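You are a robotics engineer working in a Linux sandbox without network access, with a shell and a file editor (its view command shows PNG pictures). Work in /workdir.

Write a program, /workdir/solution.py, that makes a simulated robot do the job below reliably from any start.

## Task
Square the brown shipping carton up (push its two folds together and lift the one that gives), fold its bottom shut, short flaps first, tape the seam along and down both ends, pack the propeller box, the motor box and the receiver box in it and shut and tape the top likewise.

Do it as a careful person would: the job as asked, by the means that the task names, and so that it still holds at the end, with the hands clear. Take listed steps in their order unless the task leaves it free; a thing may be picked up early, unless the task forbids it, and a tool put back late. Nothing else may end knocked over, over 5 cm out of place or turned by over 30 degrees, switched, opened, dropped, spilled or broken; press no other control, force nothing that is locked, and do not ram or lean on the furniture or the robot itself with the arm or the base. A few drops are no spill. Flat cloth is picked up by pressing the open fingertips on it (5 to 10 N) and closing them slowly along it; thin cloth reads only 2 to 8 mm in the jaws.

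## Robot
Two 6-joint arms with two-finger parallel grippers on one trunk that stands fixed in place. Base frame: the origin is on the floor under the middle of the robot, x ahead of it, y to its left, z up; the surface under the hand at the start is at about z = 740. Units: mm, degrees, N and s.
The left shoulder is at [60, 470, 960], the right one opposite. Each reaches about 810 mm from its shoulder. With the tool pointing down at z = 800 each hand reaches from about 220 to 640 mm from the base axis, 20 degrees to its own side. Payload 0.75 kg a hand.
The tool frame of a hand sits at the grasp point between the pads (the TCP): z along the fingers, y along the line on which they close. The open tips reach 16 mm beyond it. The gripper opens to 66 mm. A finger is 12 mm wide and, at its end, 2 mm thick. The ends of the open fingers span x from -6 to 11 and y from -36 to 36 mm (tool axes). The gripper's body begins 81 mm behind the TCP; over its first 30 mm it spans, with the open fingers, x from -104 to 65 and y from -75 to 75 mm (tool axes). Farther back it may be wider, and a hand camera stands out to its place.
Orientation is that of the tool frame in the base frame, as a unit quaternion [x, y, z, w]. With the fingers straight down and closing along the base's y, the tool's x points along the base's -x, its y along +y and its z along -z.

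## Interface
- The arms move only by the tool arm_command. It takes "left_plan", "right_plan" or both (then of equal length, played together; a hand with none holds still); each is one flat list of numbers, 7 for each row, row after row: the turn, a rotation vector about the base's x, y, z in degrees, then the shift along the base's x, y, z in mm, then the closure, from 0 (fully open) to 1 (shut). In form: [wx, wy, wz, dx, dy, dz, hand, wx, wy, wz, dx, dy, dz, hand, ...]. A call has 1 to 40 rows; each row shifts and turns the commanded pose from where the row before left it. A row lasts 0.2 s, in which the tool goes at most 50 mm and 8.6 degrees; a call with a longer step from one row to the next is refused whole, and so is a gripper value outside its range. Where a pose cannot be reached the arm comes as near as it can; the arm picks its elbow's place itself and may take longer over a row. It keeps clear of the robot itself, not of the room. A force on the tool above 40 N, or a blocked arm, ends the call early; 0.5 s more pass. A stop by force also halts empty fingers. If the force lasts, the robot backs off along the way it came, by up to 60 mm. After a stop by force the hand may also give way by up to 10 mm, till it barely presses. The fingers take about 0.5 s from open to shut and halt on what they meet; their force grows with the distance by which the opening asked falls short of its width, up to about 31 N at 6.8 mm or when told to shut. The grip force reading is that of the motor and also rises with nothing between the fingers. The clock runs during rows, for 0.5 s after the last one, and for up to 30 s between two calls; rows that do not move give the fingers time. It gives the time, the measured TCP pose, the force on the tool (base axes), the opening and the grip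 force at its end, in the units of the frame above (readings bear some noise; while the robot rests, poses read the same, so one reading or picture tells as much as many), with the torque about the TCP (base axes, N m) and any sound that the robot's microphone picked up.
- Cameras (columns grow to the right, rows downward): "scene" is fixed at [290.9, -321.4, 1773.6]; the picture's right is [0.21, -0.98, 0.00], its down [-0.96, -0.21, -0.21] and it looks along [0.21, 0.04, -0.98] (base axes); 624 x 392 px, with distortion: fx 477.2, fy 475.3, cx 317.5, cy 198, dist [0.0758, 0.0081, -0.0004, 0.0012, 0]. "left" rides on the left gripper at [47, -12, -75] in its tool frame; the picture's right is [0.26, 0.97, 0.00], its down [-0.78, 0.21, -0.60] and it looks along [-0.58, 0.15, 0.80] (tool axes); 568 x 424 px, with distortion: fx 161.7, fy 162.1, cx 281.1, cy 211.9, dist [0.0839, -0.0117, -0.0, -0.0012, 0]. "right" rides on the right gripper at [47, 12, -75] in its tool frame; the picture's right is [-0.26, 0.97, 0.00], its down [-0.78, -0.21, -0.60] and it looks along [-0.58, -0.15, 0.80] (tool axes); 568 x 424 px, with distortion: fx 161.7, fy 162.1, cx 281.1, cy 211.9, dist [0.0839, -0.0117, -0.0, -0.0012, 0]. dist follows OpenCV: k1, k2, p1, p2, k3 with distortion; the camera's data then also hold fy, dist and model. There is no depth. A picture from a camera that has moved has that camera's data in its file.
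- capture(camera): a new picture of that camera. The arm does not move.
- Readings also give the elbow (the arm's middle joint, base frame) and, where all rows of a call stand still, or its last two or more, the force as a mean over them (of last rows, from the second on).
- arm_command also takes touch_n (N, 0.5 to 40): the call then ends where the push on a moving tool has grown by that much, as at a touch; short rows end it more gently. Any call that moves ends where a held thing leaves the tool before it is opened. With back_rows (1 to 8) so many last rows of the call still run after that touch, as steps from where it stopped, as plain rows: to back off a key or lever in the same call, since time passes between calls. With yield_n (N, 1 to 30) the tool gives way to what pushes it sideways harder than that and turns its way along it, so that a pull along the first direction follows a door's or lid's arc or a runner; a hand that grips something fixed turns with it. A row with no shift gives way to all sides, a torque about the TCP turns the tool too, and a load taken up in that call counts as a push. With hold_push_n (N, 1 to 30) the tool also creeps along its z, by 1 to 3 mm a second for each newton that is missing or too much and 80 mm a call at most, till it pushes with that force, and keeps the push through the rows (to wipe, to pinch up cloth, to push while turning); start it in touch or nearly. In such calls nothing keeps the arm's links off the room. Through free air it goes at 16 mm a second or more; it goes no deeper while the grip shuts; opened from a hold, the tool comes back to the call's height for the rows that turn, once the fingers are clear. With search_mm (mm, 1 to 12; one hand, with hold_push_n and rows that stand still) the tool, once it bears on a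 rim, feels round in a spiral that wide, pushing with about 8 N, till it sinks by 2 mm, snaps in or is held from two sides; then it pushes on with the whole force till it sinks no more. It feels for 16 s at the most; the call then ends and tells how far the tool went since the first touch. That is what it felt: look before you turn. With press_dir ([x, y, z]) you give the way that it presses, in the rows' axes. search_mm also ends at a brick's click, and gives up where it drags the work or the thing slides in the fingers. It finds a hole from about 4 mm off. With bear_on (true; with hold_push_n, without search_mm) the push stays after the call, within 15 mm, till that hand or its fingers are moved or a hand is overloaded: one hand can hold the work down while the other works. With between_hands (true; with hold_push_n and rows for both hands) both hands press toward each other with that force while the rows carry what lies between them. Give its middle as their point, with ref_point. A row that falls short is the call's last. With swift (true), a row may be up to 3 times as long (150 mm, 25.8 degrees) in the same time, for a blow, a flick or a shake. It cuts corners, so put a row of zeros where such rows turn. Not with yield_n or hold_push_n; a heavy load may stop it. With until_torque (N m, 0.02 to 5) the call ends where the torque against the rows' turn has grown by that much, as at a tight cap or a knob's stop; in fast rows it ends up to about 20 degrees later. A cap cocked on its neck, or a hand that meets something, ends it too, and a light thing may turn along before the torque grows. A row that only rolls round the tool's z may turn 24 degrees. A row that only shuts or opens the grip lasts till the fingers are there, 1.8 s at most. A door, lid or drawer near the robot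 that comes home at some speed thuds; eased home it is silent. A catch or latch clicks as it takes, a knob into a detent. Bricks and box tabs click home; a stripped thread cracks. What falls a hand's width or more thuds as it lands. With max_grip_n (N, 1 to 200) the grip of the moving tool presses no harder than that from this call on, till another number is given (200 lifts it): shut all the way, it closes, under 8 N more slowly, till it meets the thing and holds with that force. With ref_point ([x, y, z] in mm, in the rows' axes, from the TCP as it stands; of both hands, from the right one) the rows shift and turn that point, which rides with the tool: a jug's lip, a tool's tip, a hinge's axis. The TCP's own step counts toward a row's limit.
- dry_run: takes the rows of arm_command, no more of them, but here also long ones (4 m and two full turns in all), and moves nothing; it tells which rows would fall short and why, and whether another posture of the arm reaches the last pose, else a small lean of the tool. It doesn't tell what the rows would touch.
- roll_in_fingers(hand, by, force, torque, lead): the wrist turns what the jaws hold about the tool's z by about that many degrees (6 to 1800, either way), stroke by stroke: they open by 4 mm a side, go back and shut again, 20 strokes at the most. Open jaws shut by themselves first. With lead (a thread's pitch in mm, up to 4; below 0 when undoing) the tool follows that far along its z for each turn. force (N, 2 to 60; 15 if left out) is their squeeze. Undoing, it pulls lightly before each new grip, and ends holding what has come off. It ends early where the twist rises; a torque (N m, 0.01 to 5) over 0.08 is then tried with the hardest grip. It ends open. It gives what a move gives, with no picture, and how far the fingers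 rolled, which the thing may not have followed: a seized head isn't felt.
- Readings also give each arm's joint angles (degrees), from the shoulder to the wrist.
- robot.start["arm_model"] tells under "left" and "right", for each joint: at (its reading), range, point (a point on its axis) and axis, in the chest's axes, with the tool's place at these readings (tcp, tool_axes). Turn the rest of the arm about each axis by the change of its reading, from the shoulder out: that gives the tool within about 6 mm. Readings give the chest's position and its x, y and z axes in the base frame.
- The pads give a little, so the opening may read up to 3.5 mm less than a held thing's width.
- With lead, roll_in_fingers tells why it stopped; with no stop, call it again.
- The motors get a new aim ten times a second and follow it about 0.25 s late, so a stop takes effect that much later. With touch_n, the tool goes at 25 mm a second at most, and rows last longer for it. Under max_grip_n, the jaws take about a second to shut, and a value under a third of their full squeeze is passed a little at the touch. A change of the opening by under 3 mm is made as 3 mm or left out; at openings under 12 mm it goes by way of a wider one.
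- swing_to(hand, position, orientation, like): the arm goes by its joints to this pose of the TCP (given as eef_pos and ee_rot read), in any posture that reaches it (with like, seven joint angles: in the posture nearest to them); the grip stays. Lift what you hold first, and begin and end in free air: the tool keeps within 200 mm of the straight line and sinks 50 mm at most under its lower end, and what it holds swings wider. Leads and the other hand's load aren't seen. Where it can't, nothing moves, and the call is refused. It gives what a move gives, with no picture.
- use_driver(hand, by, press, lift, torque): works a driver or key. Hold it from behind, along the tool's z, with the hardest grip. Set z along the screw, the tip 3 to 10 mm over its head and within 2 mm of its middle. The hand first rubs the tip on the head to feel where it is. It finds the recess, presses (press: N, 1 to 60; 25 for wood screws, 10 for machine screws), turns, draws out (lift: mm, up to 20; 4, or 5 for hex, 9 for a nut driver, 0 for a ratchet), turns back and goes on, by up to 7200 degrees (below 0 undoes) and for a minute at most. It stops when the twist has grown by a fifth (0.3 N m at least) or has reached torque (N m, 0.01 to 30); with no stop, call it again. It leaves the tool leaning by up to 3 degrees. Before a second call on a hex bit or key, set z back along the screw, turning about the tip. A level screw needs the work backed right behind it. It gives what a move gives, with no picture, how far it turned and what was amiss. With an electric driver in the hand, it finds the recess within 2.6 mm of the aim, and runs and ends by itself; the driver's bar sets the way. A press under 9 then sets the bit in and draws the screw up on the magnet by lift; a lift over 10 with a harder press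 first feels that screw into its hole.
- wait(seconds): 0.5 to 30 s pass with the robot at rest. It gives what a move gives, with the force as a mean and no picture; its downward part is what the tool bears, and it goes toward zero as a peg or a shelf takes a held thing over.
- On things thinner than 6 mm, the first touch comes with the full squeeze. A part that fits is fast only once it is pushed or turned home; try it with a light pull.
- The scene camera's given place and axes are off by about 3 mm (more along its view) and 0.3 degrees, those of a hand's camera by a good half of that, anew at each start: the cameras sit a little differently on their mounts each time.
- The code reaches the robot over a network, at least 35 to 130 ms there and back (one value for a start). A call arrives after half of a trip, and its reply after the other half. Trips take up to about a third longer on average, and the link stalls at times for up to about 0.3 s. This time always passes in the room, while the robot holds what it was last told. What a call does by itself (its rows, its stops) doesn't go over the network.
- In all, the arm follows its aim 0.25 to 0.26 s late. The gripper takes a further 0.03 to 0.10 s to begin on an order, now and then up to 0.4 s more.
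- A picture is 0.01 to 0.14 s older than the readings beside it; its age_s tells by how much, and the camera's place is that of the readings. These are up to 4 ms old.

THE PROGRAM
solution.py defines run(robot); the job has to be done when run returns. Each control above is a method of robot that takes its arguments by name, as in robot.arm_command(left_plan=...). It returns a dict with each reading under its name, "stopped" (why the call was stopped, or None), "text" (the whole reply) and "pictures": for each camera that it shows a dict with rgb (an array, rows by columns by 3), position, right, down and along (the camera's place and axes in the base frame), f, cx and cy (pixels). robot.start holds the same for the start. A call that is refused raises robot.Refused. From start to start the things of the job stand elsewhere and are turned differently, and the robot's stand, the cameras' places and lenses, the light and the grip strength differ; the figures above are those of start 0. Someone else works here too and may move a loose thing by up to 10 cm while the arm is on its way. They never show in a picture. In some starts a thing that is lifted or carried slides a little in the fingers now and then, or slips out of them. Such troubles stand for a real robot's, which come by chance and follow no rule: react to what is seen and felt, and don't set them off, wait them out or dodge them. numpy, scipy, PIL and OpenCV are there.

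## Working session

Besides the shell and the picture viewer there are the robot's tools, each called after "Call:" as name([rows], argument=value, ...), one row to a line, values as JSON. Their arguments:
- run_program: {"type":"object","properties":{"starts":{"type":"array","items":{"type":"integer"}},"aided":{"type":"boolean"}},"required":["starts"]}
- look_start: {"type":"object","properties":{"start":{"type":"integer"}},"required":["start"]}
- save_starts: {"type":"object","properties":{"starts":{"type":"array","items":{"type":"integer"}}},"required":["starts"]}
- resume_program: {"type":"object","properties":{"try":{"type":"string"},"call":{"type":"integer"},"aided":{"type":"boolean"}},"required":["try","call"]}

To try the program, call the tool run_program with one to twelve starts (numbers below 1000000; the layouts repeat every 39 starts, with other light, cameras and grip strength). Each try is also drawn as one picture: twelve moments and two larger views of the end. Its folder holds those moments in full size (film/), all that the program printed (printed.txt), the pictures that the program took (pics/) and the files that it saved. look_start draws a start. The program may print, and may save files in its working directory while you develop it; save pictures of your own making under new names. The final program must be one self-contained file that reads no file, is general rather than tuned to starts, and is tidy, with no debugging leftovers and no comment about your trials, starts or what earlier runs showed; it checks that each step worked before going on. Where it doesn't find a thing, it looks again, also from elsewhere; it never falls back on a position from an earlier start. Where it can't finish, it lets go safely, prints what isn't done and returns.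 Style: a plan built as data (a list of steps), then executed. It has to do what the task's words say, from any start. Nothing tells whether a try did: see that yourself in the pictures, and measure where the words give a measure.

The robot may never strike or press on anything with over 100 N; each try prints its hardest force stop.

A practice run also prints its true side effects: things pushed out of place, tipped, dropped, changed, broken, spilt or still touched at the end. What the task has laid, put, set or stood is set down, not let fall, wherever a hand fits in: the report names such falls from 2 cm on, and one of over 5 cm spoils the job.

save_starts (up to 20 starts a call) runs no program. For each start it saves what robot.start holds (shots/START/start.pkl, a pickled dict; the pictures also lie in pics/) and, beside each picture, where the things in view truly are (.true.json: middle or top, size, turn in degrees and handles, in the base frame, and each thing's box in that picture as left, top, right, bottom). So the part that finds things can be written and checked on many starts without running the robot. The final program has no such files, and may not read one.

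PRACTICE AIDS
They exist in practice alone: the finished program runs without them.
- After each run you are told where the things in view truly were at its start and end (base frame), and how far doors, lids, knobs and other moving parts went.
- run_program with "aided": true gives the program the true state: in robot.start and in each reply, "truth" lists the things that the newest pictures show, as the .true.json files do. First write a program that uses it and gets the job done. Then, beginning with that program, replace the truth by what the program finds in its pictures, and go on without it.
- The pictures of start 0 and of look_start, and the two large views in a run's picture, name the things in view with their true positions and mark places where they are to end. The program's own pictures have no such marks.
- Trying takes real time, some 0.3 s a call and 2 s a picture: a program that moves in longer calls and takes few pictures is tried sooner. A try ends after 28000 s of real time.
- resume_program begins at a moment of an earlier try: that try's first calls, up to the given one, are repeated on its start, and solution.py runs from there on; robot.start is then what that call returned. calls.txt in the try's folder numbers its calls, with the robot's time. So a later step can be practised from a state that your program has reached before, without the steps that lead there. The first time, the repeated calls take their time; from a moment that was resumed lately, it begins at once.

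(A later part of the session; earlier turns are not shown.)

Call:
run_program(starts=[200,201,202,203,204,205,206,207,208,209,210,211], aided=false)

```text
start 200: the program ran to its end; ended at 841 s after 473 calls; force stops 0; side effects: none; picture: runs/101_start200/film.png
truly, at the start (base frame, mm): brown shipping carton middle [362.0, -232.0, 742.0], turned -94.0 degrees; propeller box middle [382.0, 4.0, 757.0], turned -169.0 degrees; brown shipping carton inside top [317.0, -228.0, 828.0], turned -94.0 degrees; motor box middle [323.0, 141.0, 760.0], turned 172.0 degrees; receiver box middle [560.0, 62.0, 755.0], turned -45.0 degrees; brown shipping carton left wall middle [364.0, -197.0, 749.0], turned to 2.0 degrees (shut 90.0, open 0.0); brown shipping carton front top flap middle [455.0, -238.0, 742.0], turned to 0.0 degrees (shut 90.0, open 0.0); brown shipping carton left top flap middle [454.0, -203.0, 749.0], turned to 0.0 degrees (shut 90.0, open 0.0); brown shipping carton back wall middle [350.0, -401.0, 752.0], turned to 178.0 degrees (shut 90.0, open 0.0); brown shipping carton back top flap middle [444.0, -408.0, 752.0], turned to 0.0 degrees (shut 90.0, open 0.0); brown shipping carton front bottom flap middle [268.0, -225.0, 742.0], turned to 0.0 degrees (shut 90.0, open 0.0); brown shipping carton left bottom flap middle [275.0, -190.0, 749.0], turned to 0.0 degrees (shut 90.0, open 0.0); leaflet middle [635.0, -267.0, 873.0], turned -91.0 degrees; brown shipping carton back bottom flap middle [256.0, -395.0, 752.0], turned to 0.0 degrees (shut 90.0, open 0.0); red tape gun middle [430.0, -654.0, 769.0], turned -4.0 degrees
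truly, at the end (base frame, mm): brown shipping carton middle [391.0, -25.0, 792.0], turned -19.0 degrees; brown shipping carton back wall middle [340.0, -191.0, 792.0], turned to 92.2 degrees (shut 90.0, open 0.0); brown shipping carton back top flap middle [354.0, -150.0, 843.0], turned to 90.1 degrees (shut 90.0, open 0.0); red tape gun middle [431.0, -653.0, 769.0], turned -2.0 degrees; brown shipping carton right top flap middle [439.0, -136.0, 837.0], turned to 93.0 degrees (shut 90.0, open 0.0); brown shipping carton left top flap middle [292.0, -81.0, 835.0], turned to 95.2 degrees (shut 90.0, open 0.0)
truly, parts that move: brown shipping carton left wall turns from 90 (shut) to 0 (open) degrees: 2 at the start, 2 to 135 on the way, 87.8 at the end; brown shipping carton front top flap turns from 90 (shut) to 0 (open) degrees: 0 at the start, -64.7 to 90.4 on the way, 90.4 at the end; brown shipping carton left top flap turns from 90 (shut) to 0 (open) degrees: 0 at the start, -1.3 to 162.1 on the way, 95.2 at the end; brown shipping carton back wall turns from 90 (shut) to 0 (open) degrees: 178 at the start, 45 to 178 on the way, 92.2 at the end; brown shipping carton back top flap turns from 90 (shut) to 0 (open) degrees: 0 at the start, -64 to 90.4 on the way, 90.1 at the end; brown shipping carton front bottom flap turns from 90 (shut) to 0 (open) degrees: 0 at the start, -7.1 to 90.4 on the way, 90 at the end; brown shipping carton left bottom flap turns from 90 (shut) to 0 (open) degrees: 0 at the start, -1.7 to 158.5 on the way, 89.8 at the end; brown shipping carton back bottom flap turns from 90 (shut) to 0 (open) degrees: 0 at the start, -63.1 to 90.4 on the way, 90 at the end
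Done: calibrate the arms
Done: find the things
Done: make room
Done: set the boxes aside
Done: open the flat carton
Done: square the carton up
Done: fold the bottom's short flaps
Done: shut and tape the bottom
Done: turn the carton over
Done: spread the top's long flaps
Done: pack the receiver box
Done: pack the propeller box
Done: pack the motor box
Done: fold the top's short flaps
Done: shut and tape the top
Done: put the tape gun back and clear the hands

start 201: the program ran to its end; ended at 814 s after 444 calls; force stops 0; side effects: none; picture: runs/101_start201/film.png
truly, at the start (base frame, mm): brown shipping carton middle [493.0, -150.0, 742.0], turned -123.0 degrees; propeller box middle [485.0, 119.0, 757.0], turned 67.0 degrees; brown shipping carton inside top [456.0, -125.0, 828.0], turned -123.0 degrees; motor box middle [343.0, 237.0, 760.0], turned 54.0 degrees; receiver box middle [508.0, 262.0, 755.0], turned -89.0 degrees; brown shipping carton front bottom flap middle [415.0, -98.0, 742.0], turned to 0.0 degrees (shut 90.0, open 0.0); brown shipping carton back bottom flap middle [322.0, -240.0, 752.0], turned to 0.0 degrees (shut 90.0, open 0.0); brown shipping carton left bottom flap middle [437.0, -71.0, 749.0], turned to 0.0 degrees (shut 90.0, open 0.0); brown shipping carton back wall middle [400.0, -292.0, 752.0], turned to 178.0 degrees (shut 90.0, open 0.0); brown shipping carton left wall middle [513.0, -120.0, 749.0], turned to 2.0 degrees (shut 90.0, open 0.0); brown shipping carton front top flap middle [572.0, -201.0, 742.0], turned to 0.0 degrees (shut 90.0, open 0.0); brown shipping carton back top flap middle [479.0, -343.0, 752.0], turned to 0.0 degrees (shut 90.0, open 0.0); brown shipping carton left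 top flap middle [588.0, -170.0, 749.0], turned to 0.0 degrees (shut 90.0, open 0.0)
truly, at the end (base frame, mm): brown shipping carton middle [393.0, -21.0, 792.0], turned -20.0 degrees; brown shipping carton back wall middle [339.0, -186.0, 792.0], turned to 92.3 degrees (shut 90.0, open 0.0); brown shipping carton back top flap middle [354.0, -146.0, 843.0], turned to 90.1 degrees (shut 90.0, open 0.0); red tape gun middle [501.0, -550.0, 769.0], turned 27.0 degrees; brown shipping carton right top flap middle [439.0, -132.0, 837.0], turned to 93.1 degrees (shut 90.0, open 0.0); brown shipping carton left top flap middle [292.0, -75.0, 834.0], turned to 96.5 degrees (shut 90.0, open 0.0)
truly, parts that move: brown shipping carton front bottom flap turns from 90 (shut) to 0 (open) degrees: 0 at the start, -6.4 to 90.3 on the way, 90 at the end; brown shipping carton back bottom flap turns from 90 (shut) to 0 (open) degrees: 0 at the start, -62.6 to 90.5 on the way, 90 at the end; brown shipping carton left bottom flap turns from 90 (shut) to 0 (open) degrees: 0 at the start, -1.5 to 155.9 on the way, 89.8 at the end; brown shipping carton back wall turns from 90 (shut) to 0 (open) degrees: 178 at the start, 45 to 178 on the way, 92.3 at the end; brown shipping carton left wall turns from 90 (shut) to 0 (open) degrees: 2 at the start, 2 to 135 on the way, 87.7 at the end; brown shipping carton front top flap turns from 90 (shut) to 0 (open) degrees: 0 at the start, -64.6 to 90.4 on the way, 90.4 at the end; brown shipping carton back top flap turns from 90 (shut) to 0 (open) degrees: 0 at the start, -64.7 to 90.4 on the way, 90.1 at the end; brown shipping carton left top flap turns from 90 (shut) to 0 (open) degrees: 0 at the start, -1.1 to 164.4 on the way,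 96.5 at the end
Done: calibrate the arms
Done: find the things
Done: make room
Done: set the boxes aside
Done: open the flat carton
Done: square the carton up
Done: fold the bottom's short flaps
Done: shut and tape the bottom
Done: turn the carton over
Done: spread the top's long flaps
Done: pack the receiver box
Done: pack the propeller box
Done: pack the motor box
Done: fold the top's short flaps
Done: shut and tape the top
Done: put the tape gun back and clear the hands

start 202: the program ran to its end; ended at 1130 s after 602 calls; force stops 0; side effects: none; picture: runs/101_start202/film.png
truly, at the start (base frame, mm): brown shipping carton middle [358.0, -87.0, 742.0], turned -90.0 degrees; propeller box middle [438.0, 136.0, 757.0], turned -81.0 degrees; brown shipping carton inside top [313.0, -88.0, 828.0], turned -90.0 degrees; motor box middle [307.0, 244.0, 760.0], turned -111.0 degrees; receiver box middle [588.0, 163.0, 755.0], turned 159.0 degrees; brown shipping carton left wall middle [357.0, -52.0, 749.0], turned to 2.0 degrees (shut 90.0, open 0.0); brown shipping carton left bottom flap middle [268.0, -53.0, 749.0], turned to 0.0 degrees (shut 90.0, open 0.0); brown shipping carton front bottom flap middle [264.0, -88.0, 742.0], turned to 0.0 degrees (shut 90.0, open 0.0); brown shipping carton left top flap middle [447.0, -52.0, 749.0], turned to 0.0 degrees (shut 90.0, open 0.0); brown shipping carton front top flap middle [452.0, -87.0, 742.0], turned to 0.0 degrees (shut 90.0, open 0.0); brown shipping carton back wall middle [359.0, -257.0, 752.0], turned to 178.0 degrees (shut 90.0, open 0.0); brown shipping carton back bottom flap middle [265.0, -258.0, 752.0], turned to 0.0 degrees (shut 90.0, open 0.0); brown shipping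 carton back top flap middle [453.0, -256.0, 752.0], turned to 0.0 degrees (shut 90.0, open 0.0); brown shipping carton right wall middle [359.0, -293.0, 745.0], turned to 2.0 degrees (shut 90.0, open 0.0); brown shipping carton right bottom flap middle [270.0, -293.0, 745.0], turned to -0.0 degrees (shut 90.0, open 0.0); brown shipping carton right top flap middle [449.0, -292.0, 745.0], turned to -0.0 degrees (shut 90.0, open 0.0)
truly, at the end (base frame, mm): brown shipping carton middle [393.0, -20.0, 792.0], turned -20.0 degrees; red tape gun middle [450.0, -522.0, 769.0], turned -11.0 degrees; brown shipping carton back wall middle [340.0, -186.0, 792.0], turned to 92.3 degrees (shut 90.0, open 0.0)
truly, parts that move: brown shipping carton left wall turns from 90 (shut) to 0 (open) degrees: 2 at the start, 2 to 135 on the way, 87.7 at the end; brown shipping carton left bottom flap turns from 90 (shut) to 0 (open) degrees: 0 at the start, -1.3 to 154.9 on the way, 89.8 at the end; brown shipping carton front bottom flap turns from 90 (shut) to 0 (open) degrees: 0 at the start, -6.5 to 90.3 on the way, 90 at the end; brown shipping carton left top flap turns from 90 (shut) to 0 (open) degrees: 0 at the start, -1.2 to 162.6 on the way, 95.3 at the end; brown shipping carton front top flap turns from 90 (shut) to 0 (open) degrees: 0 at the start, -60.3 to 90.4 on the way, 90.4 at the end; brown shipping carton back wall turns from 90 (shut) to 0 (open) degrees: 178 at the start, 45 to 178 on the way, 92.3 at the end; brown shipping carton back bottom flap turns from 90 (shut) to 0 (open) degrees: 0 at the start, -60.4 to 90.5 on the way, 90 at the end; brown shipping carton back top flap turns from 90 (shut) to 0 (open) degrees: 0 at the start, -63.4 to 90.4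 on the way, 90.2 at the end
Done: calibrate the arms
Done: find the things
Done: make room
set the boxes aside: stopped in row 4 (left hand): the held thing left the tool; the commanded pose is now the measured one
set the boxes aside: the fingers missed the motor box
Done: set the boxes aside
Done: open the flat carton
Done: square the carton up
fold the bottom's short flaps: the carton shears
fold the bottom's short flaps: it did not work
Done: fold the bottom's short flaps
Done: shut and tape the bottom
Done: turn the carton over
Done: spread the top's long flaps
pack the receiver box: the fingers came down on the receiver box
Done: pack the receiver box
Done: pack the propeller box
Done: pack the motor box
Done: fold the top's short flaps
Done: shut and tape the top
Done: put the tape gun back and clear the hands

start 203: the program ran to its end; ended at 850 s after 457 calls; force stops 0; side effects: none; picture: runs/101_start203/film.png
truly, at the start (base frame, mm): brown shipping carton middle [373.0, -100.0, 742.0], turned -83.0 degrees; propeller box middle [433.0, 249.0, 757.0], turned 83.0 degrees; brown shipping carton inside top [328.0, -105.0, 828.0], turned -83.0 degrees; motor box middle [303.0, 112.0, 760.0], turned -103.0 degrees; receiver box middle [563.0, 161.0, 755.0], turned 32.0 degrees; brown shipping carton left wall middle [368.0, -65.0, 749.0], turned to 2.0 degrees (shut 90.0, open 0.0); brown shipping carton left bottom flap middle [279.0, -76.0, 749.0], turned to 0.0 degrees (shut 90.0, open 0.0); brown shipping carton front bottom flap middle [279.0, -111.0, 742.0], turned to 0.0 degrees (shut 90.0, open 0.0); brown shipping carton left top flap middle [458.0, -54.0, 749.0], turned to 0.0 degrees (shut 90.0, open 0.0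); brown shipping carton front top flap middle [466.0, -88.0, 742.0], turned to 0.0 degrees (shut 90.0, open 0.0); brown shipping carton back wall middle [393.0, -268.0, 752.0], turned to 178.0 degrees (shut 90.0, open 0.0); brown shipping carton back bottom flap middle [300.0, -280.0, 752.0], turned to 0.0 degrees (shut 90.0, open 0.0); brown shipping carton back top flap middle [487.0, -257.0, 752.0], turned to 0.0 degrees (shut 90.0, open 0.0)
truly, at the end (base frame, mm): brown shipping carton middle [398.0, -15.0, 792.0], turned -20.0 degrees; red tape gun middle [442.0, -464.0, 769.0], turned 11.0 degrees; brown shipping carton back wall middle [344.0, -180.0, 792.0], turned to 92.3 degrees (shut 90.0, open 0.0); brown shipping carton back top flap middle [359.0, -139.0, 843.0], turned to 90.1 degrees (shut 90.0, open 0.0); brown shipping carton right top flap middle [444.0, -126.0, 837.0], turned to 93.2 degrees (shut 90.0, open 0.0); brown shipping carton left top flap middle [298.0, -69.0, 837.0], turned to 92.8 degrees (shut 90.0, open 0.0)
truly, parts that move: brown shipping carton left wall turns from 90 (shut) to 0 (open) degrees: 2 at the start, 2 to 135 on the way, 87.7 at the end; brown shipping carton left bottom flap turns from 90 (shut) to 0 (open) degrees: 0 at the start, -1.6 to 156.1 on the way, 89.8 at the end; brown shipping carton front bottom flap turns from 90 (shut) to 0 (open) degrees: 0 at the start, -5.9 to 90.1 on the way, 90 at the end; brown shipping carton left top flap turns from 90 (shut) to 0 (open) degrees: 0 at the start, -1.3 to 158.3 on the way, 92.8 at the end; brown shipping carton front top flap turns from 90 (shut) to 0 (open) degrees: 0 at the start, -61.3 to 90.4 on the way, 90.3 at the end; brown shipping carton back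 wall turns from 90 (shut) to 0 (open) degrees: 178 at the start, 45 to 178 on the way, 92.3 at the end; brown shipping carton back bottom flap turns from 90 (shut) to 0 (open) degrees: 0 at the start, -61.4 to 90.4 on the way, 90 at the end; brown shipping carton back top flap turns from 90 (shut) to 0 (open) degrees: 0 at the start, -63.1 to 90.5 on the way, 90.1 at the end
Done: calibrate the arms
Done: find the things
Done: make room
Done: set the boxes aside
Done: open the flat carton
Done: square the carton up
Done: fold the bottom's short flaps
Done: shut and tape the bottom
Done: turn the carton over
Done: spread the top's long flaps
Done: pack the receiver box
Done: pack the propeller box
Done: pack the motor box
Done: fold the top's short flaps
Done: shut and tape the top
Done: put the tape gun back and clear the hands

start 204: the program ran to its end; ended at 847 s after 462 calls; force stops 0; side effects: none; picture: runs/101_start204/film.png
truly, at the start (base frame, mm): brown shipping carton middle [385.0, -105.0, 742.0], turned -90.0 degrees; propeller box middle [475.0, 112.0, 757.0], turned -89.0 degrees; brown shipping carton inside top [340.0, -105.0, 828.0], turned -90.0 degrees; motor box middle [356.0, 182.0, 760.0], turned 141.0 degrees; receiver box middle [572.0, 143.0, 755.0], turned 165.0 degrees; brown shipping carton left bottom flap middle [295.0, -70.0, 749.0], turned to 0.0 degrees (shut 90.0, open 0.0); brown shipping carton front bottom flap middle [291.0, -105.0, 742.0], turned to 0.0 degrees (shut 90.0, open 0.0); brown shipping carton left wall middle [385.0, -70.0, 749.0], turned to 2.0 degrees (shut 90.0, open 0.0); brown shipping carton back bottom flap middle [291.0, -275.0, 752.0], turned to 0.0 degrees (shut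 90.0, open 0.0); brown shipping carton back wall middle [385.0, -275.0, 752.0], turned to 178.0 degrees (shut 90.0, open 0.0); brown shipping carton left top flap middle [475.0, -70.0, 749.0], turned to 0.0 degrees (shut 90.0, open 0.0); brown shipping carton front top flap middle [479.0, -105.0, 742.0], turned to 0.0 degrees (shut 90.0, open 0.0); brown shipping carton back top flap middle [479.0, -275.0, 752.0], turned to 0.0 degrees (shut 90.0, open 0.0)
truly, at the end (base frame, mm): brown shipping carton middle [392.0, -24.0, 792.0], turned -19.0 degrees; red tape gun middle [411.0, -544.0, 769.0], turned 11.0 degrees; brown shipping carton back wall middle [342.0, -190.0, 792.0], turned to 92.2 degrees (shut 90.0, open 0.0); brown shipping carton back top flap middle [356.0, -149.0, 843.0], turned to 90.2 degrees (shut 90.0, open 0.0); brown shipping carton left top flap middle [293.0, -80.0, 836.0], turned to 93.8 degrees (shut 90.0, open 0.0); brown shipping carton right top flap middle [441.0, -134.0, 837.0], turned to 92.9 degrees (shut 90.0, open 0.0)
truly, parts that move: brown shipping carton left bottom flap turns from 90 (shut) to 0 (open) degrees: 0 at the start, -0.6 to 158.4 on the way, 89.8 at the end; brown shipping carton front bottom flap turns from 90 (shut) to 0 (open) degrees: 0 at the start, -7.7 to 90.4 on the way, 90 at the end; brown shipping carton left wall turns from 90 (shut) to 0 (open) degrees: 2 at the start, 2 to 135 on the way, 87.8 at the end; brown shipping carton back bottom flap turns from 90 (shut) to 0 (open) degrees: 0 at the start, -61.6 to 90.4 on the way, 90 at the end; brown shipping carton back wall turns from 90 (shut) to 0 (open) degrees: 178 at the start, 45 to 178 on the way, 92.2 at the end; brown shipping carton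 left top flap turns from 90 (shut) to 0 (open) degrees: 0 at the start, -1.3 to 160 on the way, 93.8 at the end; brown shipping carton front top flap turns from 90 (shut) to 0 (open) degrees: 0 at the start, -65.3 to 90.4 on the way, 90.4 at the end; brown shipping carton back top flap turns from 90 (shut) to 0 (open) degrees: 0 at the start, -62.6 to 90.4 on the way, 90.2 at the end
Done: calibrate the arms
Done: find the things
Done: make room
set the boxes aside: the fingers missed the propeller box
Done: set the boxes aside
Done: open the flat carton
Done: square the carton up
Done: fold the bottom's short flaps
Done: shut and tape the bottom
Done: turn the carton over
Done: spread the top's long flaps
Done: pack the receiver box
Done: pack the propeller box
Done: pack the motor box
Done: fold the top's short flaps
Done: shut and tape the top
Done: put the tape gun back and clear the hands

start 205: the program ran to its end; ended at 900 s after 485 calls; force stops 0; side effects: none; picture: runs/101_start205/film.png
truly, at the start (base frame, mm): brown shipping carton middle [385.0, -105.0, 742.0], turned -90.0 degrees; propeller box middle [390.0, 145.0, 757.0], turned -94.0 degrees; brown shipping carton inside top [340.0, -105.0, 828.0], turned -90.0 degrees; motor box middle [300.0, 200.0, 760.0], turned 53.0 degrees; receiver box middle [486.0, 185.0, 755.0], turned -112.0 degrees; brown shipping carton left bottom flap middle [295.0, -70.0, 749.0], turned to 0.0 degrees (shut 90.0, open 0.0); brown shipping carton front bottom flap middle [291.0, -105.0, 742.0], turned to 0.0 degrees (shut 90.0, open 0.0); brown shipping carton left wall middle [385.0, -70.0, 749.0], turned to 2.0 degrees (shut 90.0, open 0.0); brown shipping carton back bottom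 flap middle [291.0, -275.0, 752.0], turned to 0.0 degrees (shut 90.0, open 0.0); brown shipping carton back wall middle [385.0, -275.0, 752.0], turned to 178.0 degrees (shut 90.0, open 0.0); brown shipping carton left top flap middle [475.0, -70.0, 749.0], turned to 0.0 degrees (shut 90.0, open 0.0); brown shipping carton front top flap middle [479.0, -105.0, 742.0], turned to 0.0 degrees (shut 90.0, open 0.0); brown shipping carton back top flap middle [479.0, -275.0, 752.0], turned to 0.0 degrees (shut 90.0, open 0.0)
truly, at the end (base frame, mm): brown shipping carton middle [387.0, -22.0, 792.0], turned -19.0 degrees; red tape gun middle [410.0, -543.0, 769.0], turned 13.0 degrees; brown shipping carton back wall middle [336.0, -188.0, 792.0], turned to 92.3 degrees (shut 90.0, open 0.0); brown shipping carton back top flap middle [350.0, -148.0, 843.0], turned to 90.1 degrees (shut 90.0, open 0.0); brown shipping carton right top flap middle [435.0, -133.0, 837.0], turned to 93.0 degrees (shut 90.0, open 0.0); brown shipping carton left top flap middle [288.0, -78.0, 836.0], turned to 93.6 degrees (shut 90.0, open 0.0)
truly, parts that move: brown shipping carton left bottom flap turns from 90 (shut) to 0 (open) degrees: 0 at the start, -0.8 to 158.4 on the way, 89.8 at the end; brown shipping carton front bottom flap turns from 90 (shut) to 0 (open) degrees: 0 at the start, -6.8 to 90.3 on the way, 90 at the end; brown shipping carton left wall turns from 90 (shut) to 0 (open) degrees: 2 at the start, 2 to 135 on the way, 87.7 at the end; brown shipping carton back bottom flap turns from 90 (shut) to 0 (open) degrees: 0 at the start, -64.8 to 90.4 on the way, 90 at the end; brown shipping carton back wall turns from 90 (shut) to 0 (open) degrees: 178 at the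 start, 45 to 178 on the way, 92.3 at the end; brown shipping carton left top flap turns from 90 (shut) to 0 (open) degrees: 0 at the start, -1.3 to 159.7 on the way, 93.6 at the end; brown shipping carton front top flap turns from 90 (shut) to 0 (open) degrees: 0 at the start, -63.4 to 90.4 on the way, 90.4 at the end; brown shipping carton back top flap turns from 90 (shut) to 0 (open) degrees: 0 at the start, -63.5 to 90.4 on the way, 90.1 at the end
Done: calibrate the arms
Done: find the things
Done: make room
Done: set the boxes aside
Done: open the flat carton
Done: square the carton up
Done: fold the bottom's short flaps
Done: shut and tape the bottom
Done: turn the carton over
Done: spread the top's long flaps
Done: pack the receiver box
pack the propeller box: the fingers missed the propeller box
Done: pack the propeller box
Done: pack the motor box
Done: fold the top's short flaps
shut and tape the top: stopped in row 8 (right hand): the held thing left the tool; the commanded pose is now the measured one
Done: shut and tape the top
Done: put the tape gun back and clear the hands

start 206: the program ran to its end; ended at 843 s after 453 calls; force stops 0; side effects: none; picture: runs/101_start206/film.png
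truly, at the start (base frame, mm): brown shipping carton middle [385.0, -155.0, 742.0], turned -90.0 degrees; propeller box middle [352.0, 101.0, 757.0], turned -176.0 degrees; brown shipping carton inside top [340.0, -155.0, 828.0], turned -90.0 degrees; motor box middle [560.0, 49.0, 760.0], turned -13.0 degrees; receiver box middle [532.0, 158.0, 755.0], turned -23.0 degrees; brown shipping carton left wall middle [385.0, -120.0, 749.0], turned to 2.0 degrees (shut 90.0, open 0.0); brown shipping carton front bottom flap middle [291.0, -155.0, 742.0], turned to 0.0 degrees (shut 90.0, open 0.0); brown shipping carton left bottom flap middle [295.0, -120.0, 749.0], turned to 0.0 degrees (shut 90.0, open 0.0); brown shipping carton back wall middle [385.0, -325.0, 752.0], turned to 178.0 degrees (shut 90.0, open 0.0); brown shipping carton left top flap middle [475.0, -120.0, 749.0], turned to 0.0 degrees (shut 90.0, open 0.0); brown shipping carton front top flap middle [479.0, -155.0, 742.0], turned to 0.0 degrees (shut 90.0, open 0.0); brown shipping carton back bottom flap middle [291.0, -325.0, 752.0], turned to 0.0 degrees (shut 90.0, open 0.0); brown shipping carton back top flap middle [479.0, -325.0, 752.0], turned to 0.0 degrees (shut 90.0, open 0.0); leaflet middle [764.0, -240.0, 873.0], turned -90.0 degrees
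truly, at the end (base frame, mm): brown shipping carton middle [393.0, -21.0, 792.0], turned -19.0 degrees; red tape gun middle [406.0, -598.0, 769.0], turned 12.0 degrees; brown shipping carton back wall middle [341.0, -187.0, 792.0], turned to 92.1 degrees (shut 90.0, open 0.0); brown shipping carton back top flap middle [355.0, -146.0, 843.0], turned to 90.2 degrees (shut 90.0, open 0.0); brown shipping carton left top flap middle [293.0, -77.0, 836.0], turned to 93.7 degrees (shut 90.0, open 0.0); brown shipping carton right top flap middle [441.0, -131.0, 837.0], turned to 93.4 degrees (shut 90.0, open 0.0)
truly, parts that move: brown shipping carton left wall turns from 90 (shut) to 0 (open) degrees: 2 at the start, 2 to 135 on the way, 87.9 at the end; brown shipping carton front bottom flap turns from 90 (shut) to 0 (open) degrees: 0 at the start, -7.5 to 90.4 on the way, 90 at the end; brown shipping carton left bottom flap turns from 90 (shut) to 0 (open) degrees: 0 at the start, -1.3 to 158 on the way, 89.8 at the end; brown shipping carton back wall turns from 90 (shut) to 0 (open) degrees: 178 at the start, 45 to 178 on the way, 92.1 at the end; brown shipping carton left top flap turns from 90 (shut) to 0 (open) degrees: 0 at the start, -1.3 to 159.3 on the way, 93.7 at the end; brown shipping carton front top flap turns from 90 (shut) to 0 (open) degrees: 0 at the start, -63.4 to 90.4 on the way, 90.4 at the end; brown shipping carton back bottom flap turns from 90 (shut) to 0 (open) degrees: 0 at the start, -63.3 to 90.4 on the way, 90 at the end; brown shipping carton back top flap turns from 90 (shut) to 0 (open) degrees: 0 at the start, -63.3 to 90.4 on the way, 90.2 at the end
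Done: calibrate the arms
Done: find the things
Done: make room
set the boxes aside: the fingers missed the receiver box
Done: set the boxes aside
Done: open the flat carton
Done: square the carton up
Done: fold the bottom's short flaps
Done: shut and tape the bottom
Done: turn the carton over
Done: spread the top's long flaps
Done: pack the receiver box
Done: pack the propeller box
Done: pack the motor box
Done: fold the top's short flaps
Done: shut and tape the top
Done: put the tape gun back and clear the hands

start 207: the program ran to its end; ended at 830 s after 459 calls; force stops 0; side effects: none; picture: runs/101_start207/film.png
truly, at the start (base frame, mm): brown shipping carton middle [294.0, -168.0, 742.0], turned -80.0 degrees; propeller box middle [337.0, 178.0, 757.0], turned -175.0 degrees; brown shipping carton inside top [250.0, -176.0, 828.0], turned -80.0 degrees; motor box middle [315.0, 19.0, 760.0], turned -15.0 degrees; receiver box middle [489.0, 26.0, 755.0], turned 166.0 degrees; brown shipping carton back top flap middle [417.0, -318.0, 752.0], turned to 0.0 degrees (shut 90.0, open 0.0); brown shipping carton back wall middle [325.0, -335.0, 752.0], turned to 178.0 degrees (shut 90.0, open 0.0); brown shipping carton back bottom flap middle [232.0, -352.0, 752.0], turned to 0.0 degrees (shut 90.0, open 0.0); brown shipping carton front top flap middle [386.0, -151.0, 742.0], turned to 0.0 degrees (shut 90.0, open 0.0); brown shipping carton left top flap middle [376.0, -117.0, 749.0], turned to 0.0 degrees (shut 90.0, open 0.0); brown shipping carton left wall middle [287.0, -133.0, 749.0], turned to 2.0 degrees (shut 90.0, open 0.0); brown shipping carton front bottom flap middle [202.0, -185.0, 742.0], turned to 0.0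 degrees (shut 90.0, open 0.0); red tape gun middle [448.0, -584.0, 769.0], turned -2.0 degrees; leaflet middle [688.0, -273.0, 873.0], turned -94.0 degrees; brown shipping carton left bottom flap middle [199.0, -150.0, 749.0], turned to 0.0 degrees (shut 90.0, open 0.0)
truly, at the end (base frame, mm): brown shipping carton middle [387.0, -22.0, 792.0], turned -19.0 degrees; brown shipping carton back wall middle [336.0, -188.0, 792.0], turned to 92.2 degrees (shut 90.0, open 0.0); brown shipping carton back top flap middle [351.0, -148.0, 843.0], turned to 90.2 degrees (shut 90.0, open 0.0); red tape gun middle [457.0, -582.0, 769.0], turned 1.0 degrees; brown shipping carton left top flap middle [288.0, -78.0, 836.0], turned to 94.0 degrees (shut 90.0, open 0.0); brown shipping carton right top flap middle [436.0, -133.0, 837.0], turned to 93.5 degrees (shut 90.0, open 0.0)
truly, parts that move: brown shipping carton back top flap turns from 90 (shut) to 0 (open) degrees: 0 at the start, -63.5 to 90.4 on the way, 90.2 at the end; brown shipping carton back wall turns from 90 (shut) to 0 (open) degrees: 178 at the start, 45 to 178 on the way, 92.2 at the end; brown shipping carton back bottom flap turns from 90 (shut) to 0 (open) degrees: 0 at the start, -62.6 to 90.4 on the way, 90 at the end; brown shipping carton front top flap turns from 90 (shut) to 0 (open) degrees: 0 at the start, -63.4 to 90.4 on the way, 90.4 at the end; brown shipping carton left top flap turns from 90 (shut) to 0 (open) degrees: 0 at the start, -1.2 to 160.2 on the way, 94 at the end; brown shipping carton left wall turns from 90 (shut) to 0 (open) degrees: 2 at the start, 2 to 135 on the way, 87.8 at the end; brown shipping carton front bottom flap turns from 90 (shut) to 0 (open) degrees: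 0 at the start, -7.3 to 90.4 on the way, 90 at the end; brown shipping carton left bottom flap turns from 90 (shut) to 0 (open) degrees: 0 at the start, -1.1 to 158.2 on the way, 89.8 at the end
Done: calibrate the arms
Done: find the things
Done: make room
Done: set the boxes aside
Done: open the flat carton
Done: square the carton up
Done: fold the bottom's short flaps
Done: shut and tape the bottom
Done: turn the carton over
Done: spread the top's long flaps
Done: pack the receiver box
Done: pack the propeller box
Done: pack the motor box
Done: fold the top's short flaps
Done: shut and tape the top
Done: put the tape gun back and clear the hands

start 208: the program ran to its end; ended at 860 s after 466 calls; force stops 0; side effects: none; picture: runs/101_start208/film.png
truly, at the start (base frame, mm): propeller box middle [380.0, 19.0, 757.0], turned 176.0 degrees; brown shipping carton inside top [390.0, -155.0, 828.0], turned -90.0 degrees; motor box middle [617.0, 86.0, 760.0], turned -80.0 degrees; receiver box middle [528.0, 121.0, 755.0], turned 110.0 degrees; brown shipping carton back wall middle [435.0, -325.0, 752.0], turned to 178.0 degrees (shut 90.0, open 0.0); brown shipping carton back bottom flap middle [341.0, -325.0, 752.0], turned to 0.0 degrees (shut 90.0, open 0.0); brown shipping carton back top flap middle [529.0, -325.0, 752.0], turned to 0.0 degrees (shut 90.0, open 0.0); brown shipping carton left bottom flap middle [345.0, -120.0, 749.0], turned to 0.0 degrees (shut 90.0, open 0.0); brown shipping carton front bottom flap middle [341.0, -155.0, 742.0], turned to 0.0 degrees (shut 90.0, open 0.0); brown shipping carton left wall middle [435.0, -120.0, 749.0], turned to 2.0 degrees (shut 90.0, open 0.0); brown shipping carton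 front top flap middle [529.0, -155.0, 742.0], turned to 0.0 degrees (shut 90.0, open 0.0); brown shipping carton left top flap middle [525.0, -120.0, 749.0], turned to 0.0 degrees (shut 90.0, open 0.0); red tape gun middle [454.0, -596.0, 769.0], turned 10.0 degrees
truly, at the end (base frame, mm): brown shipping carton middle [387.0, -20.0, 792.0], turned -20.0 degrees; brown shipping carton back wall middle [335.0, -186.0, 792.0], turned to 92.2 degrees (shut 90.0, open 0.0); brown shipping carton back top flap middle [349.0, -145.0, 843.0], turned to 90.1 degrees (shut 90.0, open 0.0); red tape gun middle [455.0, -591.0, 769.0], turned 12.0 degrees; brown shipping carton left top flap middle [287.0, -75.0, 838.0], turned to 91.3 degrees (shut 90.0, open 0.0); brown shipping carton right top flap middle [435.0, -131.0, 837.0], turned to 93.1 degrees (shut 90.0, open 0.0)
truly, parts that move: brown shipping carton back wall turns from 90 (shut) to 0 (open) degrees: 178 at the start, 45 to 178 on the way, 92.2 at the end; brown shipping carton back bottom flap turns from 90 (shut) to 0 (open) degrees: 0 at the start, -62.4 to 90.4 on the way, 90 at the end; brown shipping carton back top flap turns from 90 (shut) to 0 (open) degrees: 0 at the start, -61.6 to 90.4 on the way, 90.1 at the end; brown shipping carton left bottom flap turns from 90 (shut) to 0 (open) degrees: 0 at the start, -2.2 to 158.7 on the way, 89.8 at the end; brown shipping carton front bottom flap turns from 90 (shut) to 0 (open) degrees: 0 at the start, -6.3 to 90.4 on the way, 90 at the end; brown shipping carton left wall turns from 90 (shut) to 0 (open) degrees: 2 at the start, 2 to 135 on the way, 87.8 at the end; brown shipping carton front top flap turns from 90 (shut) to 0 (open) degrees: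 0 at the start, -62.9 to 90.3 on the way, 90.3 at the end; brown shipping carton left top flap turns from 90 (shut) to 0 (open) degrees: 0 at the start, -1.3 to 155.7 on the way, 91.3 at the end
Done: calibrate the arms
Done: find the things
Done: make room
Done: set the boxes aside
Done: open the flat carton
Done: square the carton up
Done: fold the bottom's short flaps
Done: shut and tape the bottom
Done: turn the carton over
Done: spread the top's long flaps
Done: pack the receiver box
Done: pack the propeller box
Done: pack the motor box
Done: fold the top's short flaps
Done: shut and tape the top
Done: put the tape gun back and clear the hands

start 209: the program ran to its end; ended at 965 s after 517 calls; force stops 0; side effects: none; picture: runs/101_start209/film.png
truly, at the start (base frame, mm): propeller box middle [340.0, 45.0, 757.0], turned -94.0 degrees; brown shipping carton inside top [366.0, -201.0, 828.0], turned -105.0 degrees; motor box middle [250.0, 88.0, 760.0], turned 174.0 degrees; receiver box middle [457.0, 116.0, 755.0], turned 125.0 degrees; brown shipping carton left wall middle [418.0, -179.0, 749.0], turned to 2.0 degrees (shut 90.0, open 0.0); brown shipping carton back wall middle [363.0, -376.0, 752.0], turned to 178.0 degrees (shut 90.0, open 0.0); brown shipping carton left bottom flap middle [331.0, -155.0, 749.0], turned to 0.0 degrees (shut 90.0, open 0.0); brown shipping carton front bottom flap middle [318.0, -188.0, 742.0], turned to 0.0 degrees (shut 90.0, open 0.0); brown shipping carton back bottom flap middle [273.0, -352.0, 752.0], turned to 0.0 degrees (shut 90.0, open 0.0); brown shipping carton left top flap middle [505.0, -203.0, 749.0], turned to 0.0 degrees (shut 90.0, open 0.0); brown shipping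 carton front top flap middle [499.0, -238.0, 742.0], turned to 0.0 degrees (shut 90.0, open 0.0); brown shipping carton back top flap middle [454.0, -401.0, 752.0], turned to 0.0 degrees (shut 90.0, open 0.0); leaflet middle [714.0, -290.0, 873.0], turned -90.0 degrees
truly, at the end (base frame, mm): brown shipping carton middle [400.0, -16.0, 792.0], turned -21.0 degrees; motor box middle [378.0, -83.0, 798.0], turned 71.0 degrees; receiver box middle [408.0, -81.0, 761.0], turned -110.0 degrees; brown shipping carton back top flap middle [355.0, -148.0, 869.0], turned to 53.4 degrees (shut 90.0, open 0.0); brown shipping carton back wall middle [343.0, -180.0, 792.0], turned to 92.3 degrees (shut 90.0, open 0.0); red tape gun middle [514.0, -599.0, 767.0], turned 123.0 degrees; brown shipping carton right top flap middle [444.0, -129.0, 839.0], turned to 90.6 degrees (shut 90.0, open 0.0); brown shipping carton left top flap middle [298.0, -68.0, 834.0], turned to 96.4 degrees (shut 90.0, open 0.0); brown shipping carton back bottom flap middle [358.0, -140.0, 742.0], turned to 90.0 degrees (shut 90.0, open 0.0)
truly, parts that move: brown shipping carton left wall turns from 90 (shut) to 0 (open) degrees: 2 at the start, 2 to 134.9 on the way, 87.7 at the end; brown shipping carton back wall turns from 90 (shut) to 0 (open) degrees: 178 at the start, 45.1 to 178 on the way, 92.3 at the end; brown shipping carton left bottom flap turns from 90 (shut) to 0 (open) degrees: 0 at the start, -1.4 to 158.7 on the way, 89.8 at the end; brown shipping carton front bottom flap turns from 90 (shut) to 0 (open) degrees: 0 at the start, -7.4 to 90.4 on the way, 90 at the end; brown shipping carton back bottom flap turns from 90 (shut) to 0 (open) degrees: 0 at the start, -59.5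 to 90.4 on the way, 90 at the end; brown shipping carton left top flap turns from 90 (shut) to 0 (open) degrees: 0 at the start, -1.3 to 164.6 on the way, 96.4 at the end; brown shipping carton front top flap turns from 90 (shut) to 0 (open) degrees: 0 at the start, -60.9 to 89.7 on the way, 53 at the end; brown shipping carton back top flap turns from 90 (shut) to 0 (open) degrees: 0 at the start, -63.2 to 90.3 on the way, 53.4 at the end
Done: calibrate the arms
Done: find the things
Done: make room
set the boxes aside: the fingers missed the propeller box
Done: set the boxes aside
Done: open the flat carton
Done: square the carton up
Done: fold the bottom's short flaps
shut and tape the bottom: stopped in row 39 (right hand): the held thing left the tool; the commanded pose is now the measured one
Done: shut and tape the bottom
Done: turn the carton over
Done: spread the top's long flaps
Done: pack the receiver box
Done: pack the propeller box
Done: pack the motor box
Done: fold the top's short flaps
shut and tape the top: the tape gun is not in sight
shut and tape the top: the tape gun is not in sight
shut and tape the top: the tape gun is not in sight
shut and tape the top: the tape gun is not in sight
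Not done: shut and tape the top; put the tape gun back and clear the hands

start 210: the program ran to its end; ended at 905 s after 498 calls; force stops 0; side effects: none; picture: runs/101_start210/film.png
truly, at the start (base frame, mm): propeller box middle [469.0, 169.0, 757.0], turned -21.0 degrees; brown shipping carton inside top [467.0, -213.0, 828.0], turned -111.0 degrees; motor box middle [322.0, -17.0, 760.0], turned 43.0 degrees; receiver box middle [492.0, 5.0, 755.0], turned -28.0 degrees; brown shipping carton front bottom flap middle [421.0, -195.0, 742.0], turned to 0.0 degrees (shut 90.0, open 0.0); brown shipping carton left bottom flap middle [438.0, -163.0, 749.0], turned to 0.0 degrees (shut 90.0, open 0.0); brown shipping carton back bottom flap middle [359.0, -353.0, 752.0], turned to 0.0 degrees (shut 90.0, open 0.0); brown shipping carton left wall middle [521.0, -196.0, 749.0], turned to 2.0 degrees (shut 90.0, open 0.0); brown shipping carton back wall middle [447.0, -387.0, 752.0], turned to 178.0 degrees (shut 90.0, open 0.0); brown shipping carton right bottom flap middle [350.0, -387.0, 745.0], turned to -0.0 degrees (shut 90.0, open 0.0); brown shipping carton front top flap middle [596.0, -263.0, 742.0], turned to 0.0 degrees (shut 90.0, open 0.0); brown shipping carton left top flap middle [605.0, -229.0, 749.0], turned to 0.0 degrees (shut 90.0, open 0.0); brown shipping carton back top flap middle [534.0, -421.0, 752.0], turned to 0.0 degrees (shut 90.0, open 0.0); leaflet middle [787.0, -231.0, 873.0], turned -97.0 degrees
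truly, at the end (base frame, mm): brown shipping carton middle [398.0, -22.0, 792.0], turned -20.0 degrees; brown shipping carton back wall middle [344.0, -187.0, 792.0], turned to 92.3 degrees (shut 90.0, open 0.0); brown shipping carton back top flap middle [359.0, -147.0, 843.0], turned to 90.2 degrees (shut 90.0, open 0.0); brown shipping carton right top flap middle [444.0, -133.0, 838.0], turned to 91.1 degrees (shut 90.0, open 0.0); brown shipping carton left top flap middle [297.0, -76.0, 836.0], turned to 94.8 degrees (shut 90.0, open 0.0); red tape gun middle [501.0, -602.0, 769.0], turned -1.0 degrees
truly, parts that move: brown shipping carton front bottom flap turns from 90 (shut) to 0 (open) degrees: 0 at the start, -7.3 to 90.3 on the way, 90 at the end; brown shipping carton left bottom flap turns from 90 (shut) to 0 (open) degrees: 0 at the start, -0.6 to 154.5 on the way, 89.8 at the end; brown shipping carton back bottom flap turns from 90 (shut) to 0 (open) degrees: 0 at the start, -61.7 to 90.3 on the way, 90 at the end; brown shipping carton left wall turns from 90 (shut) to 0 (open) degrees: 2 at the start, 2 to 135 on the way, 87.7 at the end; brown shipping carton back wall turns from 90 (shut) to 0 (open) degrees: 178 at the start, 45 to 178 on the way, 92.3 at the end; brown shipping carton right bottom flap turns from 90 (shut) to 0 (open) degrees: -0 at the start, -0 to 157 on the way, 89.8 at the end; brown shipping carton front top flap turns from 90 (shut) to 0 (open) degrees: 0 at the start, -60.5 to 90.4 on the way, 90.4 at the end; brown shipping carton left top flap turns from 90 (shut) to 0 (open) degrees: 0 at the start, -1.3 to 161.6 on the way, 94.8 at the end
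Done: calibrate the arms
Done: find the things
Done: make room
Done: set the boxes aside
Done: open the flat carton
Done: square the carton up
Done: fold the bottom's short flaps
Done: shut and tape the bottom
Done: turn the carton over
Done: spread the top's long flaps
Done: pack the receiver box
Done: pack the propeller box
pack the motor box: stopped in row 4 (left hand): the held thing left the tool; the commanded pose is now the measured one
Done: pack the motor box
Done: fold the top's short flaps
Done: shut and tape the top
Done: put the tape gun back and clear the hands

start 211: the program ran to its end; ended at 878 s after 495 calls; force stops 0; side effects: none; picture: runs/101_start211/film.png
truly, at the start (base frame, mm): propeller box middle [420.0, 71.0, 757.0], turned 91.0 degrees; brown shipping carton inside top [401.0, -143.0, 828.0], turned -95.0 degrees; motor box middle [560.0, 254.0, 760.0], turned 120.0 degrees; receiver box middle [617.0, 50.0, 755.0], turned 80.0 degrees; brown shipping carton back wall middle [431.0, -316.0, 752.0], turned to 178.0 degrees (shut 90.0, open 0.0); brown shipping carton back bottom flap middle [338.0, -308.0, 752.0], turned to 0.0 degrees (shut 90.0, open 0.0); brown shipping carton front bottom flap middle [352.0, -139.0, 742.0], turned to 0.0 degrees (shut 90.0, open 0.0); brown shipping carton left wall middle [448.0, -112.0, 749.0], turned to 2.0 degrees (shut 90.0, open 0.0); brown shipping carton left bottom flap middle [359.0, -104.0, 749.0], turned to 0.0 degrees (shut 90.0, open 0.0); brown shipping carton back top flap middle [525.0, -324.0, 752.0], turned to 0.0 degrees (shut 90.0, open 0.0); brown shipping carton front top flap middle [539.0, -155.0, 742.0], turned to 0.0 degrees (shut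 90.0, open 0.0); brown shipping carton left top flap middle [538.0, -120.0, 749.0], turned to 0.0 degrees (shut 90.0, open 0.0); red tape gun middle [520.0, -571.0, 769.0], turned 15.0 degrees
truly, at the end (base frame, mm): brown shipping carton middle [423.0, -20.0, 792.0], turned -20.0 degrees; brown shipping carton back wall middle [369.0, -185.0, 792.0], turned to 92.2 degrees (shut 90.0, open 0.0); brown shipping carton back top flap middle [384.0, -144.0, 843.0], turned to 90.1 degrees (shut 90.0, open 0.0); brown shipping carton left top flap middle [323.0, -74.0, 836.0], turned to 93.8 degrees (shut 90.0, open 0.0); red tape gun middle [525.0, -570.0, 769.0], turned 17.0 degrees; brown shipping carton right top flap middle [469.0, -131.0, 837.0], turned to 92.8 degrees (shut 90.0, open 0.0)
truly, parts that move: brown shipping carton back wall turns from 90 (shut) to 0 (open) degrees: 178 at the start, 45 to 178 on the way, 92.2 at the end; brown shipping carton back bottom flap turns from 90 (shut) to 0 (open) degrees: 0 at the start, -57.7 to 90.4 on the way, 90 at the end; brown shipping carton front bottom flap turns from 90 (shut) to 0 (open) degrees: 0 at the start, -8 to 90.4 on the way, 90 at the end; brown shipping carton left wall turns from 90 (shut) to 0 (open) degrees: 2 at the start, 2 to 135 on the way, 87.8 at the end; brown shipping carton left bottom flap turns from 90 (shut) to 0 (open) degrees: 0 at the start, -1.7 to 158.5 on the way, 89.8 at the end; brown shipping carton back top flap turns from 90 (shut) to 0 (open) degrees: 0 at the start, -63.1 to 90.4 on the way, 90.1 at the end; brown shipping carton front top flap turns from 90 (shut) to 0 (open) degrees: 0 at the start, -63.3 to 90.4 on the way, 90.4 at the end; brown shipping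 carton left top flap turns from 90 (shut) to 0 (open) degrees: 0 at the start, -1.3 to 160.1 on the way, 93.8 at the end
Done: calibrate the arms
Done: find the things
Done: make room
Done: set the boxes aside
Done: open the flat carton
Done: square the carton up
Done: fold the bottom's short flaps
Done: shut and tape the bottom
Done: turn the carton over
Done: spread the top's long flaps
Done: pack the receiver box
Done: pack the propeller box
Done: pack the motor box
Done: fold the top's short flaps
Done: shut and tape the top
Done: put the tape gun back and clear the hands
```

```bash
cd /workdir; ls runs/101_start209/pics/*.png | xargs -n1 basename | sed 's/.png//' | awk -F_ '$1>235' | tr '\n' ' '; ls runs/101_start209; cat runs/101_start209/printed.txt | tail -3
```

```text
237_right 239_right 242_right 244_right 246_right 248_right 250_right 252_right 254_right 256_right 258_right 260_right 262_right 264_right 276_scene 277_scene 279_left 282_right 289_scene 300_scene 305_scene 312_scene 315_left 325_scene 334_scene 335_scene 338_left 347_scene 356_scene 357_scene 360_left 370_scene 378_scene 379_scene 381_scene 388_scene 391_scene 404_scene 407_scene 416_scene 420_scene 434_scene 437_right 439_scene 441_right 443_right 445_right 452_scene 457_scene 467_scene 470_right 472_scene 474_right 476_right 478_right 485_scene 489_scene 501_scene 504_right 506_scene 508_right 510_right 512_right 519_scene 523_scene 533_scene 536_right 538_scene 540_right 542_right 544_right calls.txt
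film
film.png
pics
printed.txt
solution.py
shut and tape the top: the tape gun is not in sight
shut and tape the top: the tape gun is not in sight
Not done: shut and tape the top; put the tape gun back and clear the hands
```

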